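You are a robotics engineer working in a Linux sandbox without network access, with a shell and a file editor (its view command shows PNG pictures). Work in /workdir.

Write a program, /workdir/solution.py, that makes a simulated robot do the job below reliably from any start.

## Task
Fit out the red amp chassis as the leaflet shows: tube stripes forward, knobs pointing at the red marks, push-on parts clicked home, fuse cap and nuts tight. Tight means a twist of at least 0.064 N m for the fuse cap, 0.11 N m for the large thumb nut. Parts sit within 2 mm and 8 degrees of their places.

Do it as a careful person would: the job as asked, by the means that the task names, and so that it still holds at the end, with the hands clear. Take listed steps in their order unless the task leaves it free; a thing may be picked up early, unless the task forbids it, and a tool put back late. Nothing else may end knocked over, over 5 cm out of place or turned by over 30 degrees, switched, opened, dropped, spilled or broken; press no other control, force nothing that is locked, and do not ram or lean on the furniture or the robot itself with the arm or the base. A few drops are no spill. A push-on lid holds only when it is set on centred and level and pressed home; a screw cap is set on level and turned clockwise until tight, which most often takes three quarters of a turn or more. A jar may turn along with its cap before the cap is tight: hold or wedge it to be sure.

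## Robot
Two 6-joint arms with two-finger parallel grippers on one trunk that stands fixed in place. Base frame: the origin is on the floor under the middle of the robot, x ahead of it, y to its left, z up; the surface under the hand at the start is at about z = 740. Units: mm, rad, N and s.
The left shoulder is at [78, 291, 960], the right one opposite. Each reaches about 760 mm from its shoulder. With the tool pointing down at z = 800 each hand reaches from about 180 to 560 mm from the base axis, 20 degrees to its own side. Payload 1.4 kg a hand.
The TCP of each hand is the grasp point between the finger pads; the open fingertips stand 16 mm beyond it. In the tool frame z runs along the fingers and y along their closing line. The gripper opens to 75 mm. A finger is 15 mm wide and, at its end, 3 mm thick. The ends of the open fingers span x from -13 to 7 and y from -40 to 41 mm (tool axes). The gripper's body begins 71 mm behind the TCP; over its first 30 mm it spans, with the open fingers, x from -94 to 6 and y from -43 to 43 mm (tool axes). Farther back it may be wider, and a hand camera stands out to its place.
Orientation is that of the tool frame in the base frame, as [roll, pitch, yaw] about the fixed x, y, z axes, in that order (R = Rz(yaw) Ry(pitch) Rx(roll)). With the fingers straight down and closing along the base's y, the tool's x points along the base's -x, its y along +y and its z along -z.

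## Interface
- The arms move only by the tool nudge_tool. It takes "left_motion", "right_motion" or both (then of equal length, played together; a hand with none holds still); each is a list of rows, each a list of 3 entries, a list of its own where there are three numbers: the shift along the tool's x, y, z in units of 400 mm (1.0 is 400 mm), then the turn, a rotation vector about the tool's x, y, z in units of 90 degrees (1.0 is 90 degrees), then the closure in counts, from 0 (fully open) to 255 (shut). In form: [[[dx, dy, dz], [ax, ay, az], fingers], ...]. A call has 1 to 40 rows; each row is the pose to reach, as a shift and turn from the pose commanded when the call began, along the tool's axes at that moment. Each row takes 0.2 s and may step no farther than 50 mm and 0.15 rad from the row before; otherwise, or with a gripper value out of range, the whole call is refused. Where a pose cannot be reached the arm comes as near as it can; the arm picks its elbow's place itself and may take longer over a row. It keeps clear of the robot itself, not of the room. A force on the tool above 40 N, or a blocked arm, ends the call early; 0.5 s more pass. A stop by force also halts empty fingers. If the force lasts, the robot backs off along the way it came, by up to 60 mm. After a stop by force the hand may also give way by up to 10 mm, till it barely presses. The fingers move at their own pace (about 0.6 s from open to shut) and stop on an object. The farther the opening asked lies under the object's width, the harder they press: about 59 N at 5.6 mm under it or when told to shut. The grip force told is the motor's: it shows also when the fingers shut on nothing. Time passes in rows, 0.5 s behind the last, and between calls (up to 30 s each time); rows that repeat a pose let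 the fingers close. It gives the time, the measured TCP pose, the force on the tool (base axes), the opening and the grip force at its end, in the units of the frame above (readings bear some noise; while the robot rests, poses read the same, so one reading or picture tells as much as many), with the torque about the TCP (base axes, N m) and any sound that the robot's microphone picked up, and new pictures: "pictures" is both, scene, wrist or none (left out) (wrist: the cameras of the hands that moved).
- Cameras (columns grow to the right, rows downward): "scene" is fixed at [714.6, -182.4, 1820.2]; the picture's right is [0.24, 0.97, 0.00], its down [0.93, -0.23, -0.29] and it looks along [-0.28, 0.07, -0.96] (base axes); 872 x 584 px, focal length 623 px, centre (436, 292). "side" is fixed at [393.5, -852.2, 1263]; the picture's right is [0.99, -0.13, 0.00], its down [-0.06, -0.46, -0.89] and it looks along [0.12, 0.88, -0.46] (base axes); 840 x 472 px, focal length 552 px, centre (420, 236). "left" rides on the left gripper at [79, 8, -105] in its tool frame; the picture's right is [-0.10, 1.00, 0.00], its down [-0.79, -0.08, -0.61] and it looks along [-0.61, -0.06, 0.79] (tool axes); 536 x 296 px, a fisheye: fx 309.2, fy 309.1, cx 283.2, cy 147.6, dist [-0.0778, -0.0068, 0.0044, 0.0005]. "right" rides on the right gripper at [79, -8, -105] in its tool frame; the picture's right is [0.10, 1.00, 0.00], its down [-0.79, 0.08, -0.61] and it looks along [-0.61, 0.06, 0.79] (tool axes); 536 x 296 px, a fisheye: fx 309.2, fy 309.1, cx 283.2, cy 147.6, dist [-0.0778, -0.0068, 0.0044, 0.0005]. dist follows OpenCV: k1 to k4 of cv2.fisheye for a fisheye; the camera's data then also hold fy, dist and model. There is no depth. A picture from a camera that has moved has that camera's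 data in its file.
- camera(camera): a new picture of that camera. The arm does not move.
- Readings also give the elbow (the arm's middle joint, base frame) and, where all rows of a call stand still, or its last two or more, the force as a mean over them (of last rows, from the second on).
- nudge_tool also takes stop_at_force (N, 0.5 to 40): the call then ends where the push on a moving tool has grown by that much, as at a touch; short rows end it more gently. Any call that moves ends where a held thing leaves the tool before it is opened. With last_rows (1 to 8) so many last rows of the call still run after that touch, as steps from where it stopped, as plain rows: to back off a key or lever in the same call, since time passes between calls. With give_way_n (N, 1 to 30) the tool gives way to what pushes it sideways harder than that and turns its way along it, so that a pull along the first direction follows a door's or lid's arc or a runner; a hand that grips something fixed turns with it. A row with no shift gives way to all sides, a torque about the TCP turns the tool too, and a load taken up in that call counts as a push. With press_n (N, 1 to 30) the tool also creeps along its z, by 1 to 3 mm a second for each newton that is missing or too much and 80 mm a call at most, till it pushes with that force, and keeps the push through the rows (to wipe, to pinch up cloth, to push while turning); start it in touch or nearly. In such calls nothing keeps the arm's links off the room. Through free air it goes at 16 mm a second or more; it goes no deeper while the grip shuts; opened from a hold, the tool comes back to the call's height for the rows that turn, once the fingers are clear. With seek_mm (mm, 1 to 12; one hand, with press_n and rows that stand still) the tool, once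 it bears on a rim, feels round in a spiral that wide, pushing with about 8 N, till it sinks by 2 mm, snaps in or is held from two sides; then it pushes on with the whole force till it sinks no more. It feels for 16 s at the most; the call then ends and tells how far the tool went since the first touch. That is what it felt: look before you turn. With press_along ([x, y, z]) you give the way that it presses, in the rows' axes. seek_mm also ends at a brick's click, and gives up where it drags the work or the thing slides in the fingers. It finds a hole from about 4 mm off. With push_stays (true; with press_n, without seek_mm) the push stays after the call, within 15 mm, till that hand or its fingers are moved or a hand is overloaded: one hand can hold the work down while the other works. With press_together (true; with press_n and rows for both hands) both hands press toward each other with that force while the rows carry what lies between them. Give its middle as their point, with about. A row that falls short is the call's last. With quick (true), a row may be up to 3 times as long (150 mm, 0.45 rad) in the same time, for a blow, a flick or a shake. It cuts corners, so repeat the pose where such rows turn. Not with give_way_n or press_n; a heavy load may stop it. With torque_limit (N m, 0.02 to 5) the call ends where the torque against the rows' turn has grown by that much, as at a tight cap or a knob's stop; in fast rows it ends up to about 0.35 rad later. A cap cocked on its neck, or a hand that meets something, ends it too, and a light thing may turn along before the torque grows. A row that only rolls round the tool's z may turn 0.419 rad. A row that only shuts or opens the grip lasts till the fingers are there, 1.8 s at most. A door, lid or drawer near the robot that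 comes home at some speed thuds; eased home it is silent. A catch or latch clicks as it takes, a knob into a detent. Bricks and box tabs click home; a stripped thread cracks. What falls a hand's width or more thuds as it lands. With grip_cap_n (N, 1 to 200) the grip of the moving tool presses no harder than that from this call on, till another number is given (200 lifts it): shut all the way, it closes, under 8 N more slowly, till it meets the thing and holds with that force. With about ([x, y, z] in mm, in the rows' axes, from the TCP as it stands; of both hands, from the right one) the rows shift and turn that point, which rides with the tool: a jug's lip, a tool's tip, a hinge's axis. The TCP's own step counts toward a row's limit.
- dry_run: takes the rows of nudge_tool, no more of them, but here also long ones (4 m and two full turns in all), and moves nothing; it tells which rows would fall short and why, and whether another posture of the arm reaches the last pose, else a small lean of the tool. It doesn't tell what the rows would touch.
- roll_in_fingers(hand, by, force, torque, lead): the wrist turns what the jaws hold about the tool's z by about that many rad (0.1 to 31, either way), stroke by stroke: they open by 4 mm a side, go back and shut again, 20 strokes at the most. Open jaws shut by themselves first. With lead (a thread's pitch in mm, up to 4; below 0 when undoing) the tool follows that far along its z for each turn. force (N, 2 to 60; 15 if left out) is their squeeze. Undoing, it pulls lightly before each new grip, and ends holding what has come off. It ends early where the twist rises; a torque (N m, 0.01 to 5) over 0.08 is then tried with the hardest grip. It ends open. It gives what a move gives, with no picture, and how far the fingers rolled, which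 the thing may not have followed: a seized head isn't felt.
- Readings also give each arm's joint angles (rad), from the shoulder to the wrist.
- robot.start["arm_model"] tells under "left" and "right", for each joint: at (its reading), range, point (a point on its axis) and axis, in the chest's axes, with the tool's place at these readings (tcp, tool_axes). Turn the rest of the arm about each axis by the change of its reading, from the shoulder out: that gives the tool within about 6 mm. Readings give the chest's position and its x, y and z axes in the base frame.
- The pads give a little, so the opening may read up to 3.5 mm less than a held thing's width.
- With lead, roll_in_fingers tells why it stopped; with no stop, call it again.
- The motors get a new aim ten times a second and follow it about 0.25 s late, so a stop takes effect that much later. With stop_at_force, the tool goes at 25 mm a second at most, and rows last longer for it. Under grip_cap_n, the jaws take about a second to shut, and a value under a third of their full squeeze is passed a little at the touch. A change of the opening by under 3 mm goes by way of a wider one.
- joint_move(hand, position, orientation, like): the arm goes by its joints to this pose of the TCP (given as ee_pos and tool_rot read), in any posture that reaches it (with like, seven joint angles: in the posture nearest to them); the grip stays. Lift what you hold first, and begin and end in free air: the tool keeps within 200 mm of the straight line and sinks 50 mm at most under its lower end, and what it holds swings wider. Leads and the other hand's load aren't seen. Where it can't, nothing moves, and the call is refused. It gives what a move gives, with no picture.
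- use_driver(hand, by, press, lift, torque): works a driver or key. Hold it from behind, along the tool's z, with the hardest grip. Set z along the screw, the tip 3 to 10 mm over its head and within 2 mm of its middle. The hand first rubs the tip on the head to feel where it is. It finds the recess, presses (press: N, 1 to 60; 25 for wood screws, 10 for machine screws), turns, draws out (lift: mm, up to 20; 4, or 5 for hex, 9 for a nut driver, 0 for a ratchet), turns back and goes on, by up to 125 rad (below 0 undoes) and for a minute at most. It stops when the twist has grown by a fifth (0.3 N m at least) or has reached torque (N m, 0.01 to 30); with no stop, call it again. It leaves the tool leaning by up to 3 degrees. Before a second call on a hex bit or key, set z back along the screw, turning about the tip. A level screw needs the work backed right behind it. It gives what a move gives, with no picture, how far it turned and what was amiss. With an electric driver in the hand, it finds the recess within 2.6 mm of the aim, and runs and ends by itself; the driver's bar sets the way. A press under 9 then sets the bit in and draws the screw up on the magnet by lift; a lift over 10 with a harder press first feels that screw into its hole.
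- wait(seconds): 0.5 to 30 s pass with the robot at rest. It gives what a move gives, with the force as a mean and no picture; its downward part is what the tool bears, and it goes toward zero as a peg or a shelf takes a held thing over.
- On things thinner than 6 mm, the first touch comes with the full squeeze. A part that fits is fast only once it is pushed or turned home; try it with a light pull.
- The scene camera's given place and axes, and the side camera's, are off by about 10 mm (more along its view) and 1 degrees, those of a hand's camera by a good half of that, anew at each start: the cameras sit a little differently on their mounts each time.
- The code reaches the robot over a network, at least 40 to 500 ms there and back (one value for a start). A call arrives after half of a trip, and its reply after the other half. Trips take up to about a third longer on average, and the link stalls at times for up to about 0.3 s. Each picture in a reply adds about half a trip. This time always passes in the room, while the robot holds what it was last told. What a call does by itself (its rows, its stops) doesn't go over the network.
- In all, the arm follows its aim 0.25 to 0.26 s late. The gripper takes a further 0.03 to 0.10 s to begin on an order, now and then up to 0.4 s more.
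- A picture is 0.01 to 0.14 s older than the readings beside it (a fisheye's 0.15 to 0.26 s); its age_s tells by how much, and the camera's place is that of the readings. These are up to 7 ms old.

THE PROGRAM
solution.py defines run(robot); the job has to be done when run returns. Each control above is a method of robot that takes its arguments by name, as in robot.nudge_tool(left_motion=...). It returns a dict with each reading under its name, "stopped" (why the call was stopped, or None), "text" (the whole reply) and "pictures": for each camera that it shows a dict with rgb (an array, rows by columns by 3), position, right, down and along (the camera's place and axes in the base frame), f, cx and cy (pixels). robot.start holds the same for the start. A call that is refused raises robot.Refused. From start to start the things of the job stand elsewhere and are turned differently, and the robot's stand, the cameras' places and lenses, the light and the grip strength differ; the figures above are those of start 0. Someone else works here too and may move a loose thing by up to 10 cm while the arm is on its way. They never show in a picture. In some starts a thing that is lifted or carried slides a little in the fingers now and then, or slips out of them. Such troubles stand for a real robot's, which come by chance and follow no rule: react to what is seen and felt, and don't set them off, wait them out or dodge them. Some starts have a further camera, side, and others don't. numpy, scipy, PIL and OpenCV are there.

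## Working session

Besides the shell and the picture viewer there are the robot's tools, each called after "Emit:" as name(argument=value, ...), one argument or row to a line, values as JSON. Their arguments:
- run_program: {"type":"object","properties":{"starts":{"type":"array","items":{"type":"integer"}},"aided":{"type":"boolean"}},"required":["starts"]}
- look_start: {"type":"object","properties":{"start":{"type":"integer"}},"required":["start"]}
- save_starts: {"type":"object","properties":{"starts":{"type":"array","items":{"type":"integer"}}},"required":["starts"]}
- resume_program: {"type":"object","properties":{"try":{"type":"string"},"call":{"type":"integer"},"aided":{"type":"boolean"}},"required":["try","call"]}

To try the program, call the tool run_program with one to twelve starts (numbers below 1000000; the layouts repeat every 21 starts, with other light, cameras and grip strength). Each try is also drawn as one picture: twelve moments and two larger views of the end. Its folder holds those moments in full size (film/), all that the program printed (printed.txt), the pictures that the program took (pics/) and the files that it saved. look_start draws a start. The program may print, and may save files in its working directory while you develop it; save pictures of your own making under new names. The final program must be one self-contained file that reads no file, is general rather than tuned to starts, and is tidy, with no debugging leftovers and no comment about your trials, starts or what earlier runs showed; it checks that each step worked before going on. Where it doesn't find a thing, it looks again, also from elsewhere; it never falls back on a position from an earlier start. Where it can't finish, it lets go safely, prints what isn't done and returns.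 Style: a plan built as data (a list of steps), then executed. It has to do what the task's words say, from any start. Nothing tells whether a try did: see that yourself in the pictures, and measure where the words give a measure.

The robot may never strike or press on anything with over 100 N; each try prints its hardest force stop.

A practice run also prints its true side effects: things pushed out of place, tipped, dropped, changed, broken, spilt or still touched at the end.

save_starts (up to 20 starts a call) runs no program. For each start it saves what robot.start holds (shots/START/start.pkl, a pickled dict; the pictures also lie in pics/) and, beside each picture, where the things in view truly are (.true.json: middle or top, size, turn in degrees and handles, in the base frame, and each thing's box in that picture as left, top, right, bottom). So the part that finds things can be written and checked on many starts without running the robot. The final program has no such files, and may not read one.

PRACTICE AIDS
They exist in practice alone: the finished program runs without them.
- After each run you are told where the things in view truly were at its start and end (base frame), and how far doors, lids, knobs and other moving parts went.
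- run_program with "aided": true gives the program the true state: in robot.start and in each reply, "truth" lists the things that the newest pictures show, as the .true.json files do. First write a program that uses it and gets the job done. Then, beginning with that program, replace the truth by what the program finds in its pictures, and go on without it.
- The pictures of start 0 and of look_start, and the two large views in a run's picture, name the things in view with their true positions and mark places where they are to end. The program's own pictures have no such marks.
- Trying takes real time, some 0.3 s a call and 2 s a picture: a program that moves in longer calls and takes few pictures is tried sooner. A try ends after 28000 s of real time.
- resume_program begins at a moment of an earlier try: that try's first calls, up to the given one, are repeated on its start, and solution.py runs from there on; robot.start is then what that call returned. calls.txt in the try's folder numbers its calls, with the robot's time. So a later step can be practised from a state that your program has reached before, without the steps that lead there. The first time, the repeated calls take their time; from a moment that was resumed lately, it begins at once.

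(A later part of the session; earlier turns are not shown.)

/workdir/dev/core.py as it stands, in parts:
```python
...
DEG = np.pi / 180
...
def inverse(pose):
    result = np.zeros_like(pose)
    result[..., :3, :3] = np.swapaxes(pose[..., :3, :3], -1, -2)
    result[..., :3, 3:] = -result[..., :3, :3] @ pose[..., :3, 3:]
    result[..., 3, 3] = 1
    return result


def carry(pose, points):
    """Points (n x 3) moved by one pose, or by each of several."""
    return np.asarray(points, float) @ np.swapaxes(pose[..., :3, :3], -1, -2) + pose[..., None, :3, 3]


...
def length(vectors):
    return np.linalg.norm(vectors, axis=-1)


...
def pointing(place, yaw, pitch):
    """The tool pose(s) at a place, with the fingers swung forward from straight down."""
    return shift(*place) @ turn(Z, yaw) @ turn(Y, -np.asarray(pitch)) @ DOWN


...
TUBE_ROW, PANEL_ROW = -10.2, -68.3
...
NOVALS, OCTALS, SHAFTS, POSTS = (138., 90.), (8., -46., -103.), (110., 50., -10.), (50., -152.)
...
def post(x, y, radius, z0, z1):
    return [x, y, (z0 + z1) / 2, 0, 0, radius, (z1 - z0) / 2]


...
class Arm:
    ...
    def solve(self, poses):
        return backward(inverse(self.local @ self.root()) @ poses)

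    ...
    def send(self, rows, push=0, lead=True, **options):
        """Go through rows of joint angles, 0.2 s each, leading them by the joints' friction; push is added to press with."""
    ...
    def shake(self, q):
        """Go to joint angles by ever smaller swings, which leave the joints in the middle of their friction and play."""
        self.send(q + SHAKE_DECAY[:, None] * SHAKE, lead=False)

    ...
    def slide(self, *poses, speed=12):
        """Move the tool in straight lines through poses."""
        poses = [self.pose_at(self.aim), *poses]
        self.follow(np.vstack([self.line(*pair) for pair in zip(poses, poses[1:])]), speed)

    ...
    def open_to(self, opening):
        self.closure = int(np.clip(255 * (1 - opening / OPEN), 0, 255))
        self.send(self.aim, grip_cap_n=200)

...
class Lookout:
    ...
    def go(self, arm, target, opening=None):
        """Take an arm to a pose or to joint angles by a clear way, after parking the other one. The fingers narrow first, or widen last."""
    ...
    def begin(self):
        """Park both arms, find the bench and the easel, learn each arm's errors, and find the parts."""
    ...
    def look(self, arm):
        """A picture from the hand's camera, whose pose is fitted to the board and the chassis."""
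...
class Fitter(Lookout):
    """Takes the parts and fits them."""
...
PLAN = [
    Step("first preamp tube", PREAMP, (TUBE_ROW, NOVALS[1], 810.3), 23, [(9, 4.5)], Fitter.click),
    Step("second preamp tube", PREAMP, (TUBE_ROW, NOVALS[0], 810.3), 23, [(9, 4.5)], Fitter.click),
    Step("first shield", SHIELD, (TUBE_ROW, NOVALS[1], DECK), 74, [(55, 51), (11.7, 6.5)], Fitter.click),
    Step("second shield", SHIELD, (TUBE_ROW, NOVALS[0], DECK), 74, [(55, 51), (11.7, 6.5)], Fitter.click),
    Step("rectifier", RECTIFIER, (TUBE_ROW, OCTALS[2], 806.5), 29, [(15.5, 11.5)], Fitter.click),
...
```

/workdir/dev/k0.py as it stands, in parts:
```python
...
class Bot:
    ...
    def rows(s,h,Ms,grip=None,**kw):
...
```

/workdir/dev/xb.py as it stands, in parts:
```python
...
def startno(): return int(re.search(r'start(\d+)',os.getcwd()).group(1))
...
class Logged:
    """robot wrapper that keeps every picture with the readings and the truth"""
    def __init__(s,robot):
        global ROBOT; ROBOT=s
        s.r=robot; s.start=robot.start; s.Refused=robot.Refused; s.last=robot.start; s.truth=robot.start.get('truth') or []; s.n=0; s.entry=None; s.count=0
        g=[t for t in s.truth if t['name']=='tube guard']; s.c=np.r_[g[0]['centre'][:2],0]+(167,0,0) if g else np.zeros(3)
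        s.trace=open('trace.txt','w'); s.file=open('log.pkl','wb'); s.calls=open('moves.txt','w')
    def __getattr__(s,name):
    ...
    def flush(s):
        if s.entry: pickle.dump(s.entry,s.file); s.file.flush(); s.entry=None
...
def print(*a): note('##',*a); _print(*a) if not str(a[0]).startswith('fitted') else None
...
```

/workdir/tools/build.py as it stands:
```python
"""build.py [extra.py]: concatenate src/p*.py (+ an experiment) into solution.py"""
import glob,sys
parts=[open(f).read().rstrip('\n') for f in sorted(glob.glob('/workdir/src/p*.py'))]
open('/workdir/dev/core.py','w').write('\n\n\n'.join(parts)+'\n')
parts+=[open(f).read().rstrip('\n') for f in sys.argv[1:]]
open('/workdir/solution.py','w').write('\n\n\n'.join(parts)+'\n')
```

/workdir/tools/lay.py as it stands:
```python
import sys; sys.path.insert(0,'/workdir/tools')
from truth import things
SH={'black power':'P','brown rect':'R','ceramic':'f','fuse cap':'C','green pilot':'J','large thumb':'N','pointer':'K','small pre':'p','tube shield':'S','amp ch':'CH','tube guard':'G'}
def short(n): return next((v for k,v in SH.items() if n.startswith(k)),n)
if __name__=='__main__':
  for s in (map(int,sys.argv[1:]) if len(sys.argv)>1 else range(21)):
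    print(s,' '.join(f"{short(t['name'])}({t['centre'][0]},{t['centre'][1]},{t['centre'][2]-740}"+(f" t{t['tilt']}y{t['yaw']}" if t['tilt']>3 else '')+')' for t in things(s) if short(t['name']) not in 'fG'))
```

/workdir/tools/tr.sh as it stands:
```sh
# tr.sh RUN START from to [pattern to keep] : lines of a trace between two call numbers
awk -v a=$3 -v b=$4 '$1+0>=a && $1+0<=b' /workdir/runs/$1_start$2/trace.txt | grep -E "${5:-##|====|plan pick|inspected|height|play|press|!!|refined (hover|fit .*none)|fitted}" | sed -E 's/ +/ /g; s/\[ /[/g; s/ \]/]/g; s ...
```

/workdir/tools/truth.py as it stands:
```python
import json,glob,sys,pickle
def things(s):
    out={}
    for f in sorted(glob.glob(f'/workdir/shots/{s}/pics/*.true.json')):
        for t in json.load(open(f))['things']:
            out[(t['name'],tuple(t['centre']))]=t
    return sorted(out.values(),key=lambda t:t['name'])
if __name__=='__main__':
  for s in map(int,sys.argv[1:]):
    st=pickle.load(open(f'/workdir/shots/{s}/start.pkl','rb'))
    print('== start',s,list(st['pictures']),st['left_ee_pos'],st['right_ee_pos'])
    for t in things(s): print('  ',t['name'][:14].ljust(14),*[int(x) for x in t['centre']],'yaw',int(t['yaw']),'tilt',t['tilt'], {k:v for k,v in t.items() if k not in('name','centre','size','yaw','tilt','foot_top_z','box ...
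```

```bash
cd /workdir
cat > dev/x16.py <<'E'
def run(robot):
    R=Logged(robot); F=Fitter(R,PLAN); w=F.world
    F.explore=lambda *a,**k:None; F.sort_out=lambda *a,**k:None
    F.begin(); n=startno()
    arm=F.arms[n%2]; y=POSTS[n%2]; side=arm.side; out=open('out.txt','w')
    arm.friction=.8*np.array([.22,.42,.3,.26,.25,.25])*DEG
    top=carry(w.chassis.pose,[(TUBE_ROW,y,933)])[0]
    def pose(x,d,z): return pointing(top+(x,side*d,z),0,0)
    F.go(arm,pose(-30,100,-60)); arm.shake(arm.aim); F.look(arm)
    for opening in ((18,),(32,))[n//2%2]:
      arm.open_to(opening)
      for z in (-92,-78,-64):
        for x in (0,-14,-28,-45,-62,-78,-92):
            arm.slide(pose(x,82,z)); arm.shake(arm.aim); rows=[]; T0=np.array(arm.reading[arm.hand+'_wrist_torque'])
            for d in np.arange(78,20,-3.):
                try: arm.send(arm.solve(pose(x,d,z)))
                except Trouble as t: rows.append('STOP'); break
                p=carry(inverse(arm.pose()),[top])[0]; T=np.array(arm.reading[arm.hand+'_wrist_torque'])-T0
                rows.append('%.0f:%.1f:%.2f'%(d,abs(p[Y]),T[X]))
                if abs(p[Y])-d>4.5 or length(T)>.8: break
            print(opening,x,z,rows[-4:],file=out,flush=True) if 0 else (out.write('%d %d %d %s\n'%(opening,x,z,' '.join(rows[-4:]))),out.flush())
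            arm.slide(pose(x,82,z))
    arm.slide(pose(-30,100,-20))
E
python3 tools/build.py dev/xb.py dev/x16.py && python3 tools/lay.py | cut -c1-220 | head -5
```

```text
0 CH(510.0,-5.0,101.0) P(640.0,-160.0,15.0 t92y5.0) P(642.0,-270.0,43.0) R(496.0,-358.0,26.0 t78y144.0) C(407.0,-220.0,20.0) J(328.0,-357.0,18.0) N(290.0,-221.0,5.0) K(301.0,226.0,19.0) K(372.0,313.0,19.0) K(466.0,348.0,
1 CH(410.0,-105.0,101.0) P(511.0,-342.0,52.0) P(507.0,-423.0,52.0) R(341.0,-447.0,27.0 t87y68.0) C(290.0,-323.0,20.0) J(402.0,-492.0,9.0) N(237.0,-328.0,14.0) K(283.0,124.0,19.0) K(216.0,146.0,19.0) K(239.0,274.0,10.0) p
2 CH(510.0,-55.0,101.0) P(488.0,-321.0,24.0 t92y-91.0) P(604.0,-355.0,52.0) R(431.0,-403.0,26.0 t78y-180.0) C(410.0,-290.0,20.0) J(607.0,-272.0,18.0) N(331.0,-218.0,14.0) K(377.0,179.0,19.0) K(287.0,190.0,13.0 t29y173.0)
3 CH(408.0,27.0,101.0) P(535.0,-219.0,43.0) P(446.0,-391.0,19.0 t101y-56.0) R(411.0,-389.0,21.0 t100y0.0) C(349.0,-204.0,20.0) J(570.0,-329.0,8.0 t49y54.0) N(247.0,-150.0,14.0) K(251.0,171.0,19.0) K(314.0,254.0,19.0) K(2
4 CH(410.0,45.0,101.0) P(460.0,-190.0,54.0) P(460.0,-265.0,54.0) R(396.0,-310.0,26.0 t82y125.0) C(331.0,-246.0,20.0) J(548.0,-157.0,9.0 t180y-13.0) N(210.0,-101.0,14.0) K(217.0,275.0,19.0) K(320.0,335.0,19.0) K(236.0,352
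```

Emit:
run_program(
  starts=[168,189,210,231],
  aided=true,
)

```text
start 168: the program ran to its end; ended at 473 s after 438 calls; force stops 0; side effects: none; picture: runs/019_start168/film.png
truly, at the start (base frame, mm): amp chassis middle [510.0, -5.0, 841.0], turned -90.0 degrees; ceramic fuse middle [485.0, -240.0, 765.0], turned -90.0 degrees; tube guard middle [343.0, -5.0, 766.0], turned -90.0 degrees; small preamp tube middle [540.0, 230.0, 780.0], turned -90.0 degrees; tube shield middle [374.0, 413.0, 773.0], turned -136.0 degrees; small preamp tube middle [557.0, 378.0, 768.0], turned 174.0 degrees; tube shield middle [321.0, 141.0, 782.0], turned -153.0 degrees; black power tube middle [640.0, -161.0, 755.0], turned 5.0 degrees; black power tube middle [642.0, -270.0, 783.0], turned -94.0 degrees; brown rectifier tube middle [496.0, -358.0, 766.0], turned 144.0 degrees; pointer knob middle [301.0, 226.0, 759.0], turned -169.0 degrees; pointer knob middle [372.0, 313.0, 759.0], turned 98.0 degrees; pointer knob middle [466.0, 348.0, 759.0], turned -97.0 degrees; green pilot jewel middle [328.0, -357.0, 758.0], turned 44.0 degrees; fuse cap middle [407.0, -220.0, 760.0], turned 52.0 degrees; large thumb nut middle [290.0, -221.0, 745.0], turned 106.0 degrees
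truly, at the end (base frame, mm): amp chassis middle [510.0, -5.0, 841.0], turned -90.0 degrees; ceramic fuse middle [485.0, -240.0, 765.0], turned -90.0 degrees; tube guard middle [343.0, -5.0, 766.0], turned -90.0 degrees; small preamp tube middle [540.0, 230.0, 780.0], turned -90.0 degrees; tube shield middle [374.0, 413.0, 773.0], turned -136.0 degrees; small preamp tube middle [557.0, 378.0, 768.0], turned 174.0 degrees; tube shield middle [321.0, 141.0, 782.0], turned -153.0 degrees; black power tube middle [640.0, -161.0, 755.0], turned 5.0 degrees; black power tube middle [642.0, -270.0, 783.0], turned -94.0 degrees; brown rectifier tube middle [496.0, -358.0, 766.0], turned 144.0 degrees; pointer knob middle [301.0, 226.0, 759.0], turned -169.0 degrees; pointer knob middle [372.0, 313.0, 759.0], turned 98.0 degrees; pointer knob middle [466.0, 348.0, 759.0], turned -97.0 degrees; green pilot jewel middle [328.0, -357.0, 758.0], turned 44.0 degrees; fuse cap middle [407.0, -220.0, 760.0], turned 52.0 degrees; large thumb nut middle [290.0, -221.0, 745.0], turned 106.0 degrees

start 189: the program ran to its end; ended at 543 s after 445 calls; force stops 0; side effects: none; picture: runs/019_start189/film.png
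truly, at the start (base frame, mm): amp chassis middle [510.0, -5.0, 841.0], turned -90.0 degrees; ceramic fuse middle [485.0, -240.0, 765.0], turned -90.0 degrees; tube guard middle [343.0, -5.0, 766.0], turned -90.0 degrees; small preamp tube middle [540.0, 230.0, 780.0], turned -90.0 degrees; tube shield middle [374.0, 413.0, 773.0], turned -136.0 degrees; small preamp tube middle [557.0, 378.0, 768.0], turned 174.0 degrees; tube shield middle [321.0, 141.0, 782.0], turned -153.0 degrees; black power tube middle [640.0, -161.0, 755.0], turned 5.0 degrees; black power tube middle [642.0, -270.0, 783.0], turned -94.0 degrees; brown rectifier tube middle [496.0, -358.0, 766.0], turned 144.0 degrees; pointer knob middle [301.0, 226.0, 759.0], turned -169.0 degrees; pointer knob middle [372.0, 313.0, 759.0], turned 98.0 degrees; pointer knob middle [466.0, 348.0, 759.0], turned -97.0 degrees; green pilot jewel middle [328.0, -357.0, 758.0], turned 44.0 degrees; fuse cap middle [407.0, -220.0, 760.0], turned 52.0 degrees; large thumb nut middle [290.0, -221.0, 745.0], turned 106.0 degrees
truly, at the end (base frame, mm): amp chassis middle [510.0, -5.0, 841.0], turned -90.0 degrees; ceramic fuse middle [485.0, -240.0, 765.0], turned -90.0 degrees; tube guard middle [343.0, -5.0, 766.0], turned -90.0 degrees; small preamp tube middle [540.0, 230.0, 780.0], turned -90.0 degrees; tube shield middle [374.0, 413.0, 773.0], turned -136.0 degrees; small preamp tube middle [557.0, 378.0, 768.0], turned 174.0 degrees; tube shield middle [321.0, 141.0, 782.0], turned -153.0 degrees; black power tube middle [640.0, -161.0, 755.0], turned 5.0 degrees; black power tube middle [642.0, -270.0, 783.0], turned -94.0 degrees; brown rectifier tube middle [496.0, -358.0, 766.0], turned 144.0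 degrees; pointer knob middle [301.0, 226.0, 759.0], turned -169.0 degrees; pointer knob middle [372.0, 313.0, 759.0], turned 98.0 degrees; pointer knob middle [466.0, 348.0, 759.0], turned -97.0 degrees; green pilot jewel middle [328.0, -357.0, 758.0], turned 44.0 degrees; fuse cap middle [407.0, -220.0, 760.0], turned 52.0 degrees; large thumb nut middle [290.0, -221.0, 745.0], turned 106.0 degrees

start 210: the program ran to its end; ended at 562 s after 398 calls; force stops 0; side effects: none; picture: runs/019_start210/film.png
truly, at the start (base frame, mm): amp chassis middle [510.0, -5.0, 841.0], turned -90.0 degrees; ceramic fuse middle [485.0, -240.0, 765.0], turned -90.0 degrees; tube guard middle [343.0, -5.0, 766.0], turned -90.0 degrees; small preamp tube middle [540.0, 230.0, 780.0], turned -90.0 degrees; tube shield middle [374.0, 413.0, 773.0], turned -136.0 degrees; small preamp tube middle [557.0, 378.0, 768.0], turned 174.0 degrees; tube shield middle [321.0, 141.0, 782.0], turned -153.0 degrees; black power tube middle [640.0, -161.0, 755.0], turned 5.0 degrees; black power tube middle [642.0, -270.0, 783.0], turned -94.0 degrees; brown rectifier tube middle [496.0, -358.0, 766.0], turned 144.0 degrees; pointer knob middle [301.0, 226.0, 759.0], turned -169.0 degrees; pointer knob middle [372.0, 313.0, 759.0], turned 98.0 degrees; pointer knob middle [466.0, 348.0, 759.0], turned -97.0 degrees; green pilot jewel middle [328.0, -357.0, 758.0], turned 44.0 degrees; fuse cap middle [407.0, -220.0, 760.0], turned 52.0 degrees; large thumb nut middle [290.0, -221.0, 745.0], turned 106.0 degrees
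truly, at the end (base frame, mm): amp chassis middle [510.0, -5.0, 841.0], turned -90.0 degrees; ceramic fuse middle [485.0, -240.0, 765.0], turned -90.0 degrees; tube guard middle [343.0, -5.0, 766.0], turned -90.0 degrees; small preamp tube middle [540.0, 230.0, 780.0], turned -90.0 degrees; tube shield middle [374.0, 413.0, 773.0], turned -136.0 degrees; small preamp tube middle [557.0, 378.0, 768.0], turned 174.0 degrees; tube shield middle [321.0, 141.0, 782.0], turned -153.0 degrees; black power tube middle [640.0, -161.0, 755.0], turned 5.0 degrees; black power tube middle [642.0, -270.0, 783.0], turned -94.0 degrees; brown rectifier tube middle [496.0, -359.0, 766.0], turned 144.0 degrees; pointer knob middle [301.0, 226.0, 759.0], turned -169.0 degrees; pointer knob middle [372.0, 312.0, 759.0], turned 98.0 degrees; pointer knob middle [466.0, 347.0, 759.0], turned -97.0 degrees; green pilot jewel middle [328.0, -357.0, 758.0], turned 44.0 degrees; fuse cap middle [407.0, -220.0, 760.0], turned 52.0 degrees; large thumb nut middle [290.0, -221.0, 745.0], turned 106.0 degrees

start 231: the program ran to its end; ended at 529 s after 418 calls; force stops 0; side effects: none; picture: runs/019_start231/film.png
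truly, at the start (base frame, mm): amp chassis middle [510.0, -5.0, 841.0], turned -90.0 degrees; ceramic fuse middle [485.0, -240.0, 765.0], turned -90.0 degrees; tube guard middle [343.0, -5.0, 766.0], turned -90.0 degrees; small preamp tube middle [540.0, 230.0, 780.0], turned -90.0 degrees; tube shield middle [374.0, 413.0, 773.0], turned -136.0 degrees; small preamp tube middle [557.0, 378.0, 768.0], turned 174.0 degrees; tube shield middle [321.0, 141.0, 782.0], turned -153.0 degrees; black power tube middle [640.0, -161.0, 755.0], turned 5.0 degrees; black power tube middle [642.0, -270.0, 783.0], turned -94.0 degrees; brown rectifier tube middle [496.0, -358.0, 766.0], turned 144.0 degrees; pointer knob middle [301.0, 226.0, 759.0], turned -169.0 degrees; pointer knob middle [372.0, 313.0, 759.0], turned 98.0 degrees; pointer knob middle [466.0, 348.0, 759.0], turned -97.0 degrees; green pilot jewel middle [328.0, -357.0, 758.0], turned 44.0 degrees; fuse cap middle [407.0, -220.0, 760.0], turned 52.0 degrees; large thumb nut middle [290.0, -221.0, 745.0], turned 106.0 degrees
truly, at the end (base frame, mm): amp chassis middle [510.0, -5.0, 841.0], turned -90.0 degrees; ceramic fuse middle [485.0, -240.0, 765.0], turned -90.0 degrees; tube guard middle [343.0, -5.0, 766.0], turned -90.0 degrees; small preamp tube middle [540.0, 230.0, 780.0], turned -90.0 degrees; tube shield middle [374.0, 413.0, 773.0], turned -136.0 degrees; small preamp tube middle [557.0, 378.0, 768.0], turned 174.0 degrees; tube shield middle [321.0, 141.0, 782.0], turned -153.0 degrees; black power tube middle [640.0, -161.0, 755.0], turned 5.0 degrees; black power tube middle [642.0, -270.0, 783.0], turned -94.0 degrees; brown rectifier tube middle [496.0, -358.0, 766.0], turned 144.0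 degrees; pointer knob middle [301.0, 226.0, 759.0], turned -169.0 degrees; pointer knob middle [372.0, 313.0, 759.0], turned 98.0 degrees; pointer knob middle [466.0, 348.0, 759.0], turned -97.0 degrees; green pilot jewel middle [328.0, -357.0, 758.0], turned 44.0 degrees; fuse cap middle [407.0, -220.0, 760.0], turned 52.0 degrees; large thumb nut middle [290.0, -221.0, 745.0], turned 106.0 degrees
```

```bash
cd /workdir && for s in 168 189 210 231; do echo == $s; awk '{print $1,$2,$3,$(NF-1),$NF}' runs/019_start$s/out.txt | paste - - - ; done
```

```text
== 168
18 0 -92 33:37.2:-0.19 30:36.8:-0.28	18 -14 -92 36:38.9:-0.12 33:38.4:-0.20	18 -28 -92 36:39.1:-0.18 33:38.8:-0.27
18 -45 -92 36:39.5:-0.20 33:39.3:-0.27	18 -62 -92 39:41.5:-0.18 36:41.2:-0.23	18 -78 -92 42:45.2:-0.15 39:44.8:-0.27
18 -92 -92 33:36.1:-0.20 30:35.8:-0.16	18 0 -78 36:38.0:-0.28 33:37.7:-0.29	18 -14 -78 33:36.2:-0.51 30:35.5:-0.68
18 -28 -78 33:36.5:-0.13 30:36.3:-0.16	18 -45 -78 33:36.9:-0.21 30:36.2:-0.24	18 -62 -78 33:36.9:-0.18 30:36.3:-0.22
18 -78 -78 33:37.0:-0.15 30:36.5:-0.23	18 -92 -78 33:37.1:-0.16 30:36.6:-0.31	18 0 -64 42:44.8:0.03 39:43.7:0.05
18 -14 -64 33:34.4:-0.28 30:33.3:-0.64	18 -28 -64 33:35.0:-0.04 30:34.7:-0.11	18 -45 -64 33:35.2:-0.07 30:35.0:-0.08
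18 -62 -64 33:35.5:-0.10 30:35.1:-0.14	18 -78 -64 33:35.7:0.04 30:35.2:-0.10	18 -92 -64 33:36.0:0.00 30:34.7:-0.10
== 189
18 0 -92 36:39.2:0.17 33:38.8:0.21	18 -14 -92 36:38.7:0.14 33:38.4:0.25	18 -28 -92 36:39.2:0.24 33:38.7:0.33
18 -45 -92 36:39.7:0.28 33:39.1:0.28	18 -62 -92 39:41.7:0.24 36:41.3:0.32	18 -78 -92 42:45.1:0.33 39:44.9:0.43
18 -92 -92 24:24.1:-0.03 21:20.3:0.04	18 0 -78 36:38.8:0.15 33:38.4:0.17	18 -14 -78 33:36.5:0.31 30:36.6:0.38
18 -28 -78 33:36.6:0.31 30:36.4:0.34	18 -45 -78 33:36.7:0.14 30:36.4:0.36	18 -62 -78 36:39.6:0.25 33:39.2:0.29
18 -78 -78 42:44.9:0.34 39:44.5:0.35	18 -92 -78 24:18.8:0.01 21:16.7:0.02	18 0 -64 33:35.7:0.24 30:35.4:0.24
18 -14 -64 33:35.6:0.18 30:35.4:0.27	18 -28 -64 33:35.8:0.27 30:35.3:0.34	18 -45 -64 33:36.0:0.25 30:35.5:0.23
18 -62 -64 33:36.2:0.18 30:35.3:0.23	18 -78 -64 33:36.2:0.21 30:35.4:0.28	18 -92 -64 24:17.7:0.05 21:15.1:0.05
== 210
32 0 -92 39:41.5:-0.23 36:41.2:-0.19	32 -14 -92 39:42.9:-0.19 36:42.4:-0.22	32 -28 -92 39:43.3:-0.23 36:42.7:-0.27
32 -45 -92 39:43.4:-0.25 36:42.9:-0.36	32 -62 -92 42:44.2:-0.17 39:43.9:-0.18	32 -78 -92 42:45.6:-0.27 39:44.8:-0.35
32 -92 -92 42:44.2:-0.26 39:43.8:-0.34	32 0 -78 39:41.8:-0.26 36:41.8:-0.51	32 -14 -78 39:43.2:-0.16 36:42.7:-0.17
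32 -28 -78 42:44.1:-0.14 39:43.8:-0.18	32 -45 -78 42:44.4:-0.07 39:43.8:-0.20	32 -62 -78 42:44.6:-0.15 39:44.2:-0.17
32 -78 -78 42:44.8:-0.17 39:43.8:-0.24	32 -92 -78 42:44.5:-0.05 39:44.1:-0.18	32 0 -64 39:41.8:-0.34 36:41.3:-0.38
32 -14 -64 42:41.2:-0.38 39:40.0:-0.98	32 -28 -64 39:41.7:0.00 36:41.1:-0.22	32 -45 -64 39:41.6:-0.14 36:41.3:-0.22
32 -62 -64 39:42.3:-0.18 36:42.1:-0.21	32 -78 -64 39:42.6:-0.15 36:42.2:-0.14	32 -92 -64 42:43.9:-0.18 39:43.5:-0.12
== 231
32 0 -92 39:43.3:0.19 36:43.0:0.21	32 -14 -92 42:43.9:0.04 39:43.5:0.17	32 -28 -92 42:43.6:0.10 39:43.6:0.16
32 -45 -92 39:43.2:0.16 36:42.8:0.21	32 -62 -92 39:43.1:0.15 36:42.3:0.27	32 -78 -92 42:44.9:0.17 39:44.9:0.26
32 -92 -92 24:24.9:0.09 21:20.7:0.04	32 0 -78 39:42.8:0.13 36:42.3:0.22	32 -14 -78 39:43.1:0.12 36:42.7:0.17
32 -28 -78 39:43.1:0.18 36:42.9:0.19	32 -45 -78 39:43.3:0.18 36:43.0:0.26	32 -62 -78 39:43.3:0.13 36:42.9:0.21
32 -78 -78 42:44.8:0.14 39:44.5:0.22	32 -92 -78 24:23.9:0.04 21:21.3:0.07	32 0 -64 39:42.8:0.09 36:42.4:0.21
32 -14 -64 39:43.0:0.19 36:42.6:0.21	32 -28 -64 39:43.0:0.14 36:42.6:0.23	32 -45 -64 39:43.2:0.14 36:42.7:0.20
32 -62 -64 39:43.3:0.14 36:42.6:0.23	32 -78 -64 39:43.4:0.13 36:42.9:0.28	32 -92 -64 24:24.0:0.00 21:20.7:-0.06
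```

```bash
cd /workdir && grep -n -B4 -A1 -E "T\[-?(0\.[6-9]|[1-9])" runs/019_start210/moves.txt runs/019_start168/moves.txt | sed 's/, /,/g; s/runs.019_start//; s/moves.txt//' | cut -c1-150 | head -40
```

```text
210/-291-303 438 l  rows1 pos[488.3,91.9,871.3] F[-9.3,4.6,-1.3] T[-0.02,-0.1,-0.07] open32.4 grip0  
210/-292-304 440 l  rows1 pos[488.0,88.2,871.4] F[-2.1,1.1,-0.7] T[-0.01,-0.06,-0.02] open32.4 grip0  
210/-293-305 441 l  rows1 pos[490.3,84.0,871.1] F[-6.4,2.9,-1.0] T[-0.01,-0.08,0.01] open32.4 grip0  
210/-294-306 442 l  rows1 pos[499.4,81.5,873.6] F[-9.5,4.2,0.7] T[-0.41,-0.55,-0.1] open32.0 grip0  
210/:295:307 443 l  rows1 pos[508.3,79.6,876.0] F[-8.7,7.8,1.0] T[-1.01,-1.38,-0.23] open32.0 grip0  
210/-296-308 445 l slide/follow rows5 pos[490.9,125.0,871.1] F[5.9,-3.8,0.4] T[0.06,-0.02,0.02] open32.5 grip0  
--
168/-183-195 235 l  rows1 pos[486.8,80.5,856.9] F[-3.0,1.4,-1.2] T[-0.01,-0.04,-0.02] open18.3 grip0  
168/-184-196 236 l  rows1 pos[486.8,77.9,857.8] F[-3.9,2.1,-0.3] T[-0.03,-0.01,-0.02] open18.3 grip0  
168/-185-197 237 l  rows1 pos[486.8,76.9,858.1] F[-4.0,3.3,-1.7] T[-0.12,0.03,0.01] open18.3 grip0  
168/-186-198 238 l  rows1 pos[492.4,76.5,857.5] F[-7.7,5.6,-1.4] T[-0.5,-0.5,-0.04] open18.3 grip0  
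168/:187:199 238 l  rows1 pos[499.6,75.7,857.3] F[-6.0,6.4,0.2] T[-0.67,-0.71,-0.07] open18.3 grip0  
168/-188-200 240 l slide/follow rows5 pos[488.9,123.6,856.5] F[6.4,-2.2,0.3] T[0.05,0.01,0.0] open18.3 grip0  
--
168/-320-332 370 l  rows1 pos[486.1,83.2,873.0] F[-3.5,2.0,-0.9] T[-0.04,-0.04,-0.05] open18.6 grip0  
168/-321-333 371 l  rows1 pos[485.8,80.7,873.0] F[-5.4,2.8,-0.9] T[0.02,-0.07,0.02] open18.6 grip0  
168/-322-334 371 l  rows1 pos[491.5,75.6,872.8] F[-3.2,2.1,-0.9] T[-0.04,-0.13,-0.03] open18.6 grip0  
168/-323-335 372 l  rows1 pos[496.5,73.2,873.9] F[-6.5,3.6,-1.6] T[-0.28,-0.36,-0.04] open18.0 grip0  
168/:324:336 373 l  rows1 pos[501.2,72.1,874.7] F[-10.1,6.9,-1.1] T[-0.64,-0.84,-0.14] open17.8 grip0  
168/-325-337 375 l slide/follow rows5 pos[486.0,125.8,871.9] F[7.2,-3.9,1.9] T[0.0,0.03,0.01] open18.2 grip0  
```

```bash
cd /workdir && grep -E " pic |====" runs/017_start152/trace.txt | sed -E 's/ +/ /g' | awk '{print $1,$2,$4,$6,$(NF-3),$(NF-2),$(NF-1),$NF}' | tail -12; grep -E "screw" runs/017_start152/moves.txt | sed 's/fit\///; s/, /,/g; s/stopped in row/ROW/' | grep -v open_to | cut -c1-118 | awk 'NR>22' | tail -52
```

```text
115 293s 40 inspect/look_closely [ 0.1 -0.1] -0.0
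117 298s 41 inspect/look_closely [ 0. -0.1] -0.0
123 314s 42 fit/pick [ 0.1 -0.1] -0.0
132 336s 43 hover/hover 0.1 -0. ] 0.0
136 342s 44 fit/insert 0.1 -0. ] 0.0
162 401s step fuse step 12 fuse cap
165 407s 45 inspect/look_closely 0.1 -0. ] 0.0
167 414s 46 inspect/look_closely [ 0.1 -0.1] 0.0
173 424s 47 fit/pick [ 0.2 -0.1] 0.0
182 440s 48 hover/hover [ 0.2 -0.1] 0.0
187 450s 49 fit/insert [ 0.2 -0.1] 0.0
333 729s 75  729s pic 75 overview
244 569 r screw rows11 pos[342.0,-88.4,842.7] F[-2.5,-1.2,-0.1] T[0.05,0.02,-0.01] open27.6 grip0  
245 571 r screw/shut rows3 pos[343.6,-88.2,843.2] F[0.0,1.1,-1.4] T[-0.04,0.13,-0.01] open17.8 grip36  
246 574 r screw rows11 pos[338.4,-87.4,843.0] F[0.3,-1.6,-0.6] T[0.09,-0.05,0.03] open17.6 grip36  
249 578 r screw rows11 pos[343.9,-88.5,843.3] F[-4.6,-0.2,-0.6] T[-0.05,-0.02,-0.03] open27.6 grip0  
250 580 r screw/shut rows3 pos[344.0,-88.2,843.6] F[-0.7,-0.3,1.0] T[-0.05,-0.08,0.0] open17.6 grip33  
251 584 r screw rows11 pos[338.4,-87.5,843.2] F[-0.9,-1.5,-0.8] T[-0.04,-0.04,0.08] open17.6 grip33  
254 588 r screw rows11 pos[343.0,-88.3,842.5] F[-4.0,-0.6,0.2] T[-0.03,-0.04,-0.05] open27.4 grip0  
255 590 r screw/shut rows3 pos[343.6,-87.8,842.7] F[-1.0,0.7,-0.1] T[-0.07,-0.04,0.0] open17.4 grip37  
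256 594 r screw rows11 pos[339.0,-87.1,842.7] F[-1.0,-2.5,0.0] T[-0.07,-0.18,0.08] open17.4 grip37  
259 598 r screw rows11 pos[344.1,-88.2,843.1] F[-2.2,-1.3,0.1] T[-0.03,-0.05,-0.04] open27.2 grip0  
260 600 r screw/shut rows3 pos[343.7,-87.5,843.2] F[-0.6,0.6,0.5] T[-0.04,-0.04,0.05] open17.3 grip33  
261 604 r screw rows11 pos[339.0,-87.0,843.1] F[3.6,0.9,-0.9] T[-0.03,0.04,0.08] open17.3 grip33  
264 609 r screw rows11 pos[344.3,-88.3,843.3] F[3.0,1.5,0.2] T[-0.09,-0.01,-0.01] open27.8 grip0  
265 611 r screw/shut rows3 pos[343.7,-88.1,843.2] F[-0.6,0.1,-0.3] T[0.0,-0.03,0.01] open17.6 grip33  
266 614 r screw rows11 pos[338.8,-87.2,843.0] F[-0.6,-1.7,-0.2] T[-0.12,-0.06,0.07] open17.6 grip34  
269 619 r screw rows11 pos[344.1,-88.5,843.2] F[2.5,2.7,-0.3] T[-0.05,0.04,-0.05] open27.7 grip0  
270 621 r screw/shut rows3 pos[343.8,-88.0,843.2] F[-1.2,0.9,0.0] T[0.07,-0.07,-0.03] open17.4 grip33  
271 625 r screw rows11 pos[338.7,-86.9,843.0] F[-1.7,-2.0,-0.5] T[-0.05,-0.01,0.08] open17.4 grip33  
274 629 r screw rows11 pos[342.5,-87.6,842.3] F[-2.0,-0.4,-1.4] T[-0.01,-0.06,-0.04] open27.7 grip0  
275 631 r screw/shut rows3 pos[343.6,-88.2,842.2] F[-0.1,-0.5,0.1] T[-0.02,0.14,-0.03] open17.3 grip33  
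276 635 r screw rows11 pos[338.4,-87.2,842.1] F[-0.6,-3.2,0.3] T[0.08,-0.04,0.08] open17.3 grip33  
279 639 r screw rows11 pos[342.8,-88.4,842.4] F[0.1,1.2,-0.9] T[-0.01,-0.05,-0.02] open27.4 grip0  
280 641 r screw/shut rows3 pos[343.6,-87.9,842.6] F[-1.4,0.0,0.5] T[-0.03,-0.07,-0.04] open17.4 grip33  
281 644 r screw rows11 pos[341.8,-88.0,843.2] F[-1.5,-0.2,-0.4] T[0.03,0.18,-0.2] open17.4 grip33  ROW 6 (right hand):
284 647 r screw rows5 pos[342.0,-88.5,841.9] F[1.0,1.4,0.0] T[-0.03,-0.05,-0.03] open27.6 grip0  
285 649 r screw/shut rows3 pos[343.7,-87.7,842.0] F[-1.3,-0.3,0.4] T[0.0,0.0,0.0] open17.9 grip36  
286 650 r screw rows11 pos[342.4,-87.2,842.0] F[-0.5,0.0,-0.1] T[0.09,0.11,-0.07] open17.6 grip32  ROW 4 (right hand):
289 653 r screw rows2 pos[342.8,-88.6,842.3] F[-2.1,0.0,0.2] T[-0.03,-0.03,-0.04] open28.2 grip0  
290 655 r screw/shut rows3 pos[343.5,-88.1,841.6] F[0.5,0.4,-0.4] T[-0.05,0.08,-0.01] open17.8 grip37  
291 657 r screw rows11 pos[343.1,-88.0,841.9] F[-2.5,-0.8,-0.4] T[0.05,0.14,-0.18] open17.8 grip32  ROW 4 (right hand)
292 658 r screw/relax rows1 pos[342.9,-87.8,842.0] F[-0.5,-0.4,0.6] T[0.03,0.11,-0.1] open17.8 grip34  
295 661 r screw/let_go rows6 pos[342.3,-87.7,842.1] F[0.2,0.3,1.3] T[-0.03,0.0,-0.03] open27.9 grip0  
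296 663 r screw/let_go/shut rows3 pos[343.3,-88.3,842.1] F[0.3,-0.3,0.0] T[-0.12,0.07,0.02] open17.9 grip37  
297 664 r screw/let_go rows14 pos[343.5,-88.2,842.2] F[1.9,1.3,0.8] T[-0.03,-0.04,0.15] open17.9 grip37  ROW 3 (right 
300 668 r screw/let_go rows6 pos[342.6,-88.4,841.8] F[1.5,1.3,1.5] T[0.02,0.06,0.04] open27.6 grip0  
301 670 r screw/let_go/shut rows3 pos[342.9,-89.0,841.3] F[0.6,0.4,0.0] T[-0.03,0.08,0.05] open18.0 grip33  
302 671 r screw/let_go rows14 pos[343.1,-88.9,841.3] F[1.9,1.1,0.9] T[-0.07,0.03,0.14] open18.0 grip33  ROW 4 (right h
305 675 r screw/let_go rows6 pos[343.0,-89.0,841.7] F[0.0,-1.3,0.0] T[0.0,-0.01,0.01] open28.1 grip0  
306 677 r screw/let_go/shut rows3 pos[342.8,-88.6,841.9] F[1.8,-0.5,0.1] T[0.06,0.08,-0.02] open18.1 grip36  
307 678 r screw/let_go rows14 pos[343.7,-89.6,841.6] F[1.3,1.1,0.2] T[0.03,-0.03,0.08] open18.1 grip36  ROW 4 (right h
310 682 r screw/let_go rows6 pos[340.3,-92.6,839.6] F[-15.0,-5.5,-2.4] T[1.0,-2.37,-1.46] open29.7 grip12  
311 684 r screw/let_go/shut rows3 pos[346.8,-88.0,844.0] F[-8.3,-3.8,0.0] T[1.45,-2.4,-2.05] open17.6 grip31  
312 689 r screw/let_go rows14 pos[343.8,-89.2,838.5] F[-1.2,0.1,0.1] T[-0.04,0.19,0.11] open17.5 grip30  ROW 14 (right
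315 692 r screw/let_go rows6 pos[340.7,-91.8,840.8] F[-13.1,-4.6,-1.1] T[1.15,-2.64,-1.6] open29.6 grip12  
316 694 r screw/let_go/shut rows3 pos[353.1,-91.5,840.6] F[-7.8,-4.4,-0.8] T[1.34,-2.07,-1.63] open18.1 grip55  
317 697 r screw/let_go rows14 pos[353.1,-92.7,838.2] F[0.1,1.1,0.5] T[-0.33,0.4,0.06] open17.5 grip55  ROW 10 (right h
320 701 r screw/let_go rows6 pos[344.8,-86.4,841.7] F[-1.1,-0.6,-0.6] T[-0.02,-0.05,-0.01] open27.5 grip0  
321 702 r screw/let_go/shut rows3 pos[347.8,-84.0,842.0] F[-0.5,-0.5,0.2] T[0.02,-0.12,-0.06] open17.7 grip55  
322 708 r screw/let_go rows14 pos[350.7,-81.0,842.9] F[3.7,1.7,-0.6] T[0.02,0.05,0.16] open16.1 grip54  
325 711 r screw/let_go rows6 pos[345.2,-86.7,841.3] F[-3.4,-1.2,0.2] T[-0.02,-0.04,-0.02] open27.3 grip0  
326 713 r screw/let_go/shut rows3 pos[347.9,-84.4,841.6] F[-1.1,0.8,-0.5] T[0.0,-0.06,-0.01] open17.3 grip55  
327 717 r screw/let_go rows14 pos[350.5,-79.5,842.3] F[1.4,2.1,-3.7] T[0.1,0.09,-0.02] open15.3 grip55  
```

```bash
cd /workdir
rm -rf dev/src_017; cp -r src dev/src_017
grep -h "refined fit" runs/01[567]_start*/trace.txt | grep -E "tube|rectifier|knob" | sed -E 's/.*refined fit ([a-z ]+)\[.*\] t[0-9]+ y(-?[0-9]+)( p([0-9.\/]+))? \| true-est \[(.*)\] t([0-9]+) y(-?[0-9]+)/\1 \2 \7 \4/' | sort | awk '{printf "%s; ", $0} END{print ""}'; bash tools/tr.sh 017 160 0 999 "##|====|plan|inspected|shut|held|refined|fitted" 170 | head -70
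```

```text
knob -0 0 ; knob -0 1 ; knob -110 -109 ; knob -133 -132 ; knob -148 -150 ; knob -153 2 ; knob -176 -132 ; knob -2 -1 ; knob -25 -25 ; knob -3 -1 ; knob 0 0 ; knob 0 0 ; knob 0 1 ; knob 1 2 ; knob 1 2 ; knob 1 3 ; knob 117 72 ; knob 121 122 ; knob 130 83 ; knob 14 -167 ; knob 155 155 ; knob 166 118 ; knob 176 2 ; knob 18 17 ; knob 2 3 ; knob 76 76 ; knob 93 139 ; power tube -0 -4 0.99/0.99; power tube -0 0 1.00/1.00; power tube -0 0 1.00/1.00; power tube -103 -105 0.91/0.91; power tube -105 77 0.25/0.05; power tube -119 63 0.29/0.06; power tube -120 -119 1.00/1.00; power tube -120 60 0.27/0.05; power tube -149 20 0.45/0.13; power tube -149 33 0.24/0.05; power tube -150 28 0.32/0.06; power tube -167 145 0.28/0.06; power tube -21 157 0.25/0.05; power tube -22 157 0.25/0.05; power tube -25 158 0.27/0.05; power tube -27 142 0.42/0.35; power tube -29 -28 0.99/0.99; power tube -3 -2 0.99/0.99; power tube -3 -2 1.00/1.00; power tube -3 -5 0.99/0.99; power tube -3 0 0.98/0.98; power tube -3 1 1.00/1.00; power tube -43 -46 1.00/1.00; power tube -45 -45 1.00/1.00; power tube -67 -71 0.98/0.98; power tube -70 -71 1.00/1.00; power tube -95 86 0.23/0.05; power tube 0 -1 1.00/1.00; power tube 0 0 0.97/0.91; power tube 0 0 1.00/1.00; power tube 0 0 1.00/1.00; power tube 24 -158 0.27/0.05; power tube 3 4 0.99/0.99; power tube 4 0 1.00/1.00; power tube 5 7 0.17/0.03; power tube 53 64 0.98/0.98; power tube 56 -125 0.23/0.05; power tube 9 13 1.00/1.00; preamp tube -0 -1 1.00/0.82; preamp tube -1 -1 1.00/0.94; preamp tube -1 0 0.99/0.98; preamp tube -1 1 1.00/0.95; preamp tube -117 -115 1.00/1.00; preamp tube -125 55 0.21/0.04; preamp tube -15 -17 1.00/0.99; preamp tube -154 -96 0.31/0.06; preamp tube -16 -17 1.00/0.81; preamp tube -166 177 0.47/0.15; preamp tube -172 167 0.37/0.07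; preamp tube -3 -1 1.00/0.94; preamp tube -3 -3 1.00/0.91; preamp tube -3 0 1.00/0.81; preamp tube -44 137 0.24/0.05; preamp tube -45 -48 1.00/0.79; preamp tube -6 -3 0.94/0.81; preamp tube -6 -3 0.95/0.82; preamp tube -6 -3 0.97/0.83; preamp tube -6 -3 1.00/0.82; preamp tube -6 -3 1.00/0.82; preamp tube -61 120 0.26/0.05; preamp tube -7 -9 1.00/0.79; preamp tube -91 -91 1.00/1.00; preamp tube 0 -1 1.00/0.91; preamp tube 120 120 0.96/0.31; preamp tube 139 -44 0.38/0.09; preamp tube 14 -166 0.27/0.05; preamp tube 15 22 0.94/0.77; preamp tube 150 150 0.69/0.34; preamp tube 151 150 0.81/0.34; preamp tube 160 162 0.99/0.79; preamp tube 161 117 0.38/0.08; preamp tube 165 117 0.34/0.07; preamp tube 170 152 0.65/0.14; preamp tube 171 4 0.33/0.07; preamp tube 179 0 0.61/0.60; preamp tube 180 -180 0.67/0.14; preamp tube 26 29 1.00/0.87; preamp tube 27 23 1.00/0.83; preamp tube 3 3 1.00/0.83; preamp tube 38 40 1.00/0.92; preamp tube 45 47 1.00/0.87; preamp tube 57 59 1.00/0.99; preamp tube 6 4 0.99/0.83; preamp tube 6 7 0.99/0.92; preamp tube 6 7 1.00/0.92; preamp tube 6 7 1.00/0.92; preamp tube 71 71 0.40/0.39; preamp tube 89 -90 0.22/0.04; preamp tube 89 -91 0.29/0.06; rectifier -0 0 0.99/0.99; rectifier -0 0 0.99/0.99; rectifier -120 90 0.23/0.05; rectifier -148 28 0.28/0.06; rectifier -151 -152 1.00/1.00; rectifier -151 31 0.28/0.06; rectifier -151 40 0.30/0.06; rectifier -155 27 0.30/0.06; rectifier -178 12 0.28/0.06; rectifier -23 158 0.29/0.06; rectifier -3 -2 0.98/0.98; rectifier -3 0 1.00/1.00; rectifier -46 -48 0.27/0.05; rectifier -63 -63 0.87/0.84; rectifier -72 -74 1.00/1.00; rectifier -79 101 0.26/0.05; rectifier 115 112 1.00/1.00; rectifier 116 112 1.00/1.00; rectifier 125 87 0.39/0.08; rectifier 170 -12 0.27/0.05; rectifier 21 21 1.00/1.00; rectifier 3 0 0.99/0.99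; rectifier 60 61 1.00/1.00; rectifier 69 -110 0.24/0.05; rectifier 71 -110 0.22/0.04; 
61 ==== step 7 first knob
66 refined find knob[-136.2 239.1 759.3] t0 y-110 | [-1.8 -2.1 -0.3] t0 y-109
66 insp knob[-136.2 239.1 759.3] t0 y-110 | [-1.8 -2.1 -0.3] t0 y-109 score 25
66 plan pick left cost 4.7 final True tool pitch 30 to [-67.7 -10.1 807.] t0 pick pitch 30
72 refined fit knob[-136.5 239.1 759.4] t0 y-110 | [-1.5 -2.1 -0.4] t0 y-109
77 shut 45 N open 30.0
78 plan carry left cost 0.7 final True tool pitch 30 to [-67.7 -10.1 807.] t0
84 held knob[-68.4 -9. 841.9] t0 y-0 | [-1.6 -1. -1.9] t1 y2 open 30.0
121 ## first knob: it does not click home
122 plan carry left cost 0.7 final True tool pitch 30 to [-67.8 -10.3 807.] t0
127 held knob[-69.1 -10.6 842.7] t0 y-0 | [0.1 -1.4 -0.7] t3 y2 open 30.0
171 refined fit knob[-67.4 -10.6 818.1] t0 y1 | [1.4 0.6 -1.1] t0 y3
171 fitted
171 ==== step 8 second knob
175 refined find knob[-187.2 269.2 759.4] t0 y75 | [-0.8 1.8 -0.4] t0 y76
175 insp knob[-187.2 269.2 759.4] t0 y75 | [-0.8 1.8 -0.4] t0 y76 score 23
175 plan pick left cost 0.3 final True tool pitch 10 to [-67.8 49.6 807.] t0 pick pitch 10
181 refined fit knob[-186.6 268.9 759.4] t0 y76 | [-1.4 2.1 -0.4] t0 y76
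186 shut 45 N open 30.0
187 plan carry left cost 0.1 final True tool pitch 10 to [-67.8 49.6 807.] t0
192 held knob[-67.5 49.4 843.3] t0 y-0 | [-0.5 -0.4 -0.3] t0 y-1 open 30.0
220 refined fit knob[-67.1 49.4 816.9] t0 y-2 | [1.1 0.6 0.1] t0 y-1
220 fitted
220 ==== step 9 third knob
225 refined find knob[-242.1 177.7 749.3] t112 y-177 | [-0.9 3.3 -0.3] t110 y-132
225 insp knob[-242.1 177.7 749.3] t112 y-177 | [-0.9 3.3 -0.3] t110 y-132 score 21
225 plan pick left cost 9.1 final False FETCH pick pitch 22
231 refined fit knob[-239.6 178.4 748.9] t112 y-176 | [-3.4 2.6 0.1] t110 y-132
234 shut 45 N open 20.1
235 plan carry left cost 20.4 final False tool pitch 34 to [-70. 320.2 760.6] t100
240 held knob[-70.3 329.1 779.3] t100 y90 | [0.3 6.9 0.7] t98 y125 open 20.1
252 refined find knob[-67.9 336.7 758.7] t101 y96 | [1.9 0.3 -0.7] t110 y139
252 insp knob[-67.9 336.7 758.7] t101 y96 | [1.9 0.3 -0.7] t110 y139 score 21
252 plan pick left cost 9.8 final False tool pitch 51 to [-72.4 334.2 753.9] t29 pick pitch 21
258 refined fit knob[-68. 337. 758.3] t101 y93 | [2. 0. -0.3] t110 y139
261 shut 45 N open 20.6
262 !! pick/rise/follow [] stopped in row 3 (left hand): the held thing left the tool; the commanded pose is now the measured one
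262 ## third knob: stopped in row 3 (left hand): the held thing left the tool; the commanded pose is now the measured one
284 refined find knob[-94.9 248.5 759.] t106 y166 | [-1.1 -1.5 -1.] t110 y118
284 insp knob[-94.9 248.5 759.] t106 y166 | [-1.1 -1.5 -1.] t110 y118 score 16
284 plan pick left cost 13.6 final False tool pitch 10 to [-65.1 321.5 760.6] t100 pick pitch 6
290 refined fit knob[-94.7 248.5 758.7] t106 y166 | [-1.3 -1.5 -0.7] t110 y118
295 shut 45 N open 30.0
296 plan carry left cost 12.3 final False tool pitch 10 to [-65.1 321.5 760.6] t100
301 held knob[-71.5 330.2 779.7] t100 y120 | [-1.5 0.8 -0.7] t103 y80 open 30.0
313 refined find knob[-71.4 331.2 758.6] t112 y117 | [-3.6 0.8 -0.6] t110 y72
313 insp knob[-71.4 331.2 758.6] t112 y117 | [-3.6 0.8 -0.6] t110 y72 score 18
313 plan pick left cost 14.9 final False tool pitch 10 to [-65.1 321.5 760.6] t100 pick pitch 7
319 refined fit knob[-71.7 329.8 758.9] t112 y117 | [-3.3 2.2 -0.9] t110 y72
324 shut 45 N open 21.9
325 plan carry left cost 12.2 final False tool pitch 17 to [-65.1 321.5 760.9] t100
330 held knob[-70.1 329.8 780.] t100 y120 | [-1.9 2.2 3.] t92 y124 open 21.7
340 refined find knob[-68.6 339.4 758.7] t104 y130 | [-4.4 -1.4 -0.7] t110 y83
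340 insp knob[-68.6 339.4 758.7] t104 y130 | [-4.4 -1.4 -0.7] t110 y83 score 17
340 plan pick left cost 10.3 final False tool pitch 51 to [-72.4 334.2 754.1] t29 pick pitch 24
346 refined fit knob[-70.9 339.7 759.] t106 y130 | [-2.1 -1.7 -1.] t110 y83
350 shut 45 N open 0.0
352 ## third knob: it did not come up in the fingers
359 refined find knob[-43.5 292.2 761.6] t74 y13 | [-0.5 -0.2 2.4] t74 y-167
359 insp knob[-43.5 292.2 761.6] t74 y13 | [-0.5 -0.2 2.4] t74 y-167 score 20
359 plan pick left cost 11.6 final False tool pitch 41 to [-72.4 334.2 754.1] t29 pick pitch 5
365 refined fit knob[-42.9 291.9 761.6] t73 y14 | [-1.1 0.1 2.4] t74 y-167
370 shut 45 N open 19.6
371 plan carry left cost 11.1 final False tool pitch 41 to [-72.4 334.2 754.1] t29
376 held knob[-69.5 328.7 782.2] t29 y-61 | [-2.5 4.3 0.8] t30 y122 open 19.6
388 refined find knob[-72.8 335.6 759.6] t0 y121 | [-2.2 2.4 -0.6] t0 y122
388 insp knob[-72.8 335.6 759.6] t0 y121 | [-2.2 2.4 -0.6] t0 y122 score 23
388 plan pick left cost 0.1 final True tool pitch 0 to [-67.6 110. 807.] t0 pick pitch 0
394 refined fit knob[-73.3 336.7 759.1] t0 y121 | [-1.7 1.3 -0.1] t0 y122
399 shut 45 N open 30.1
```

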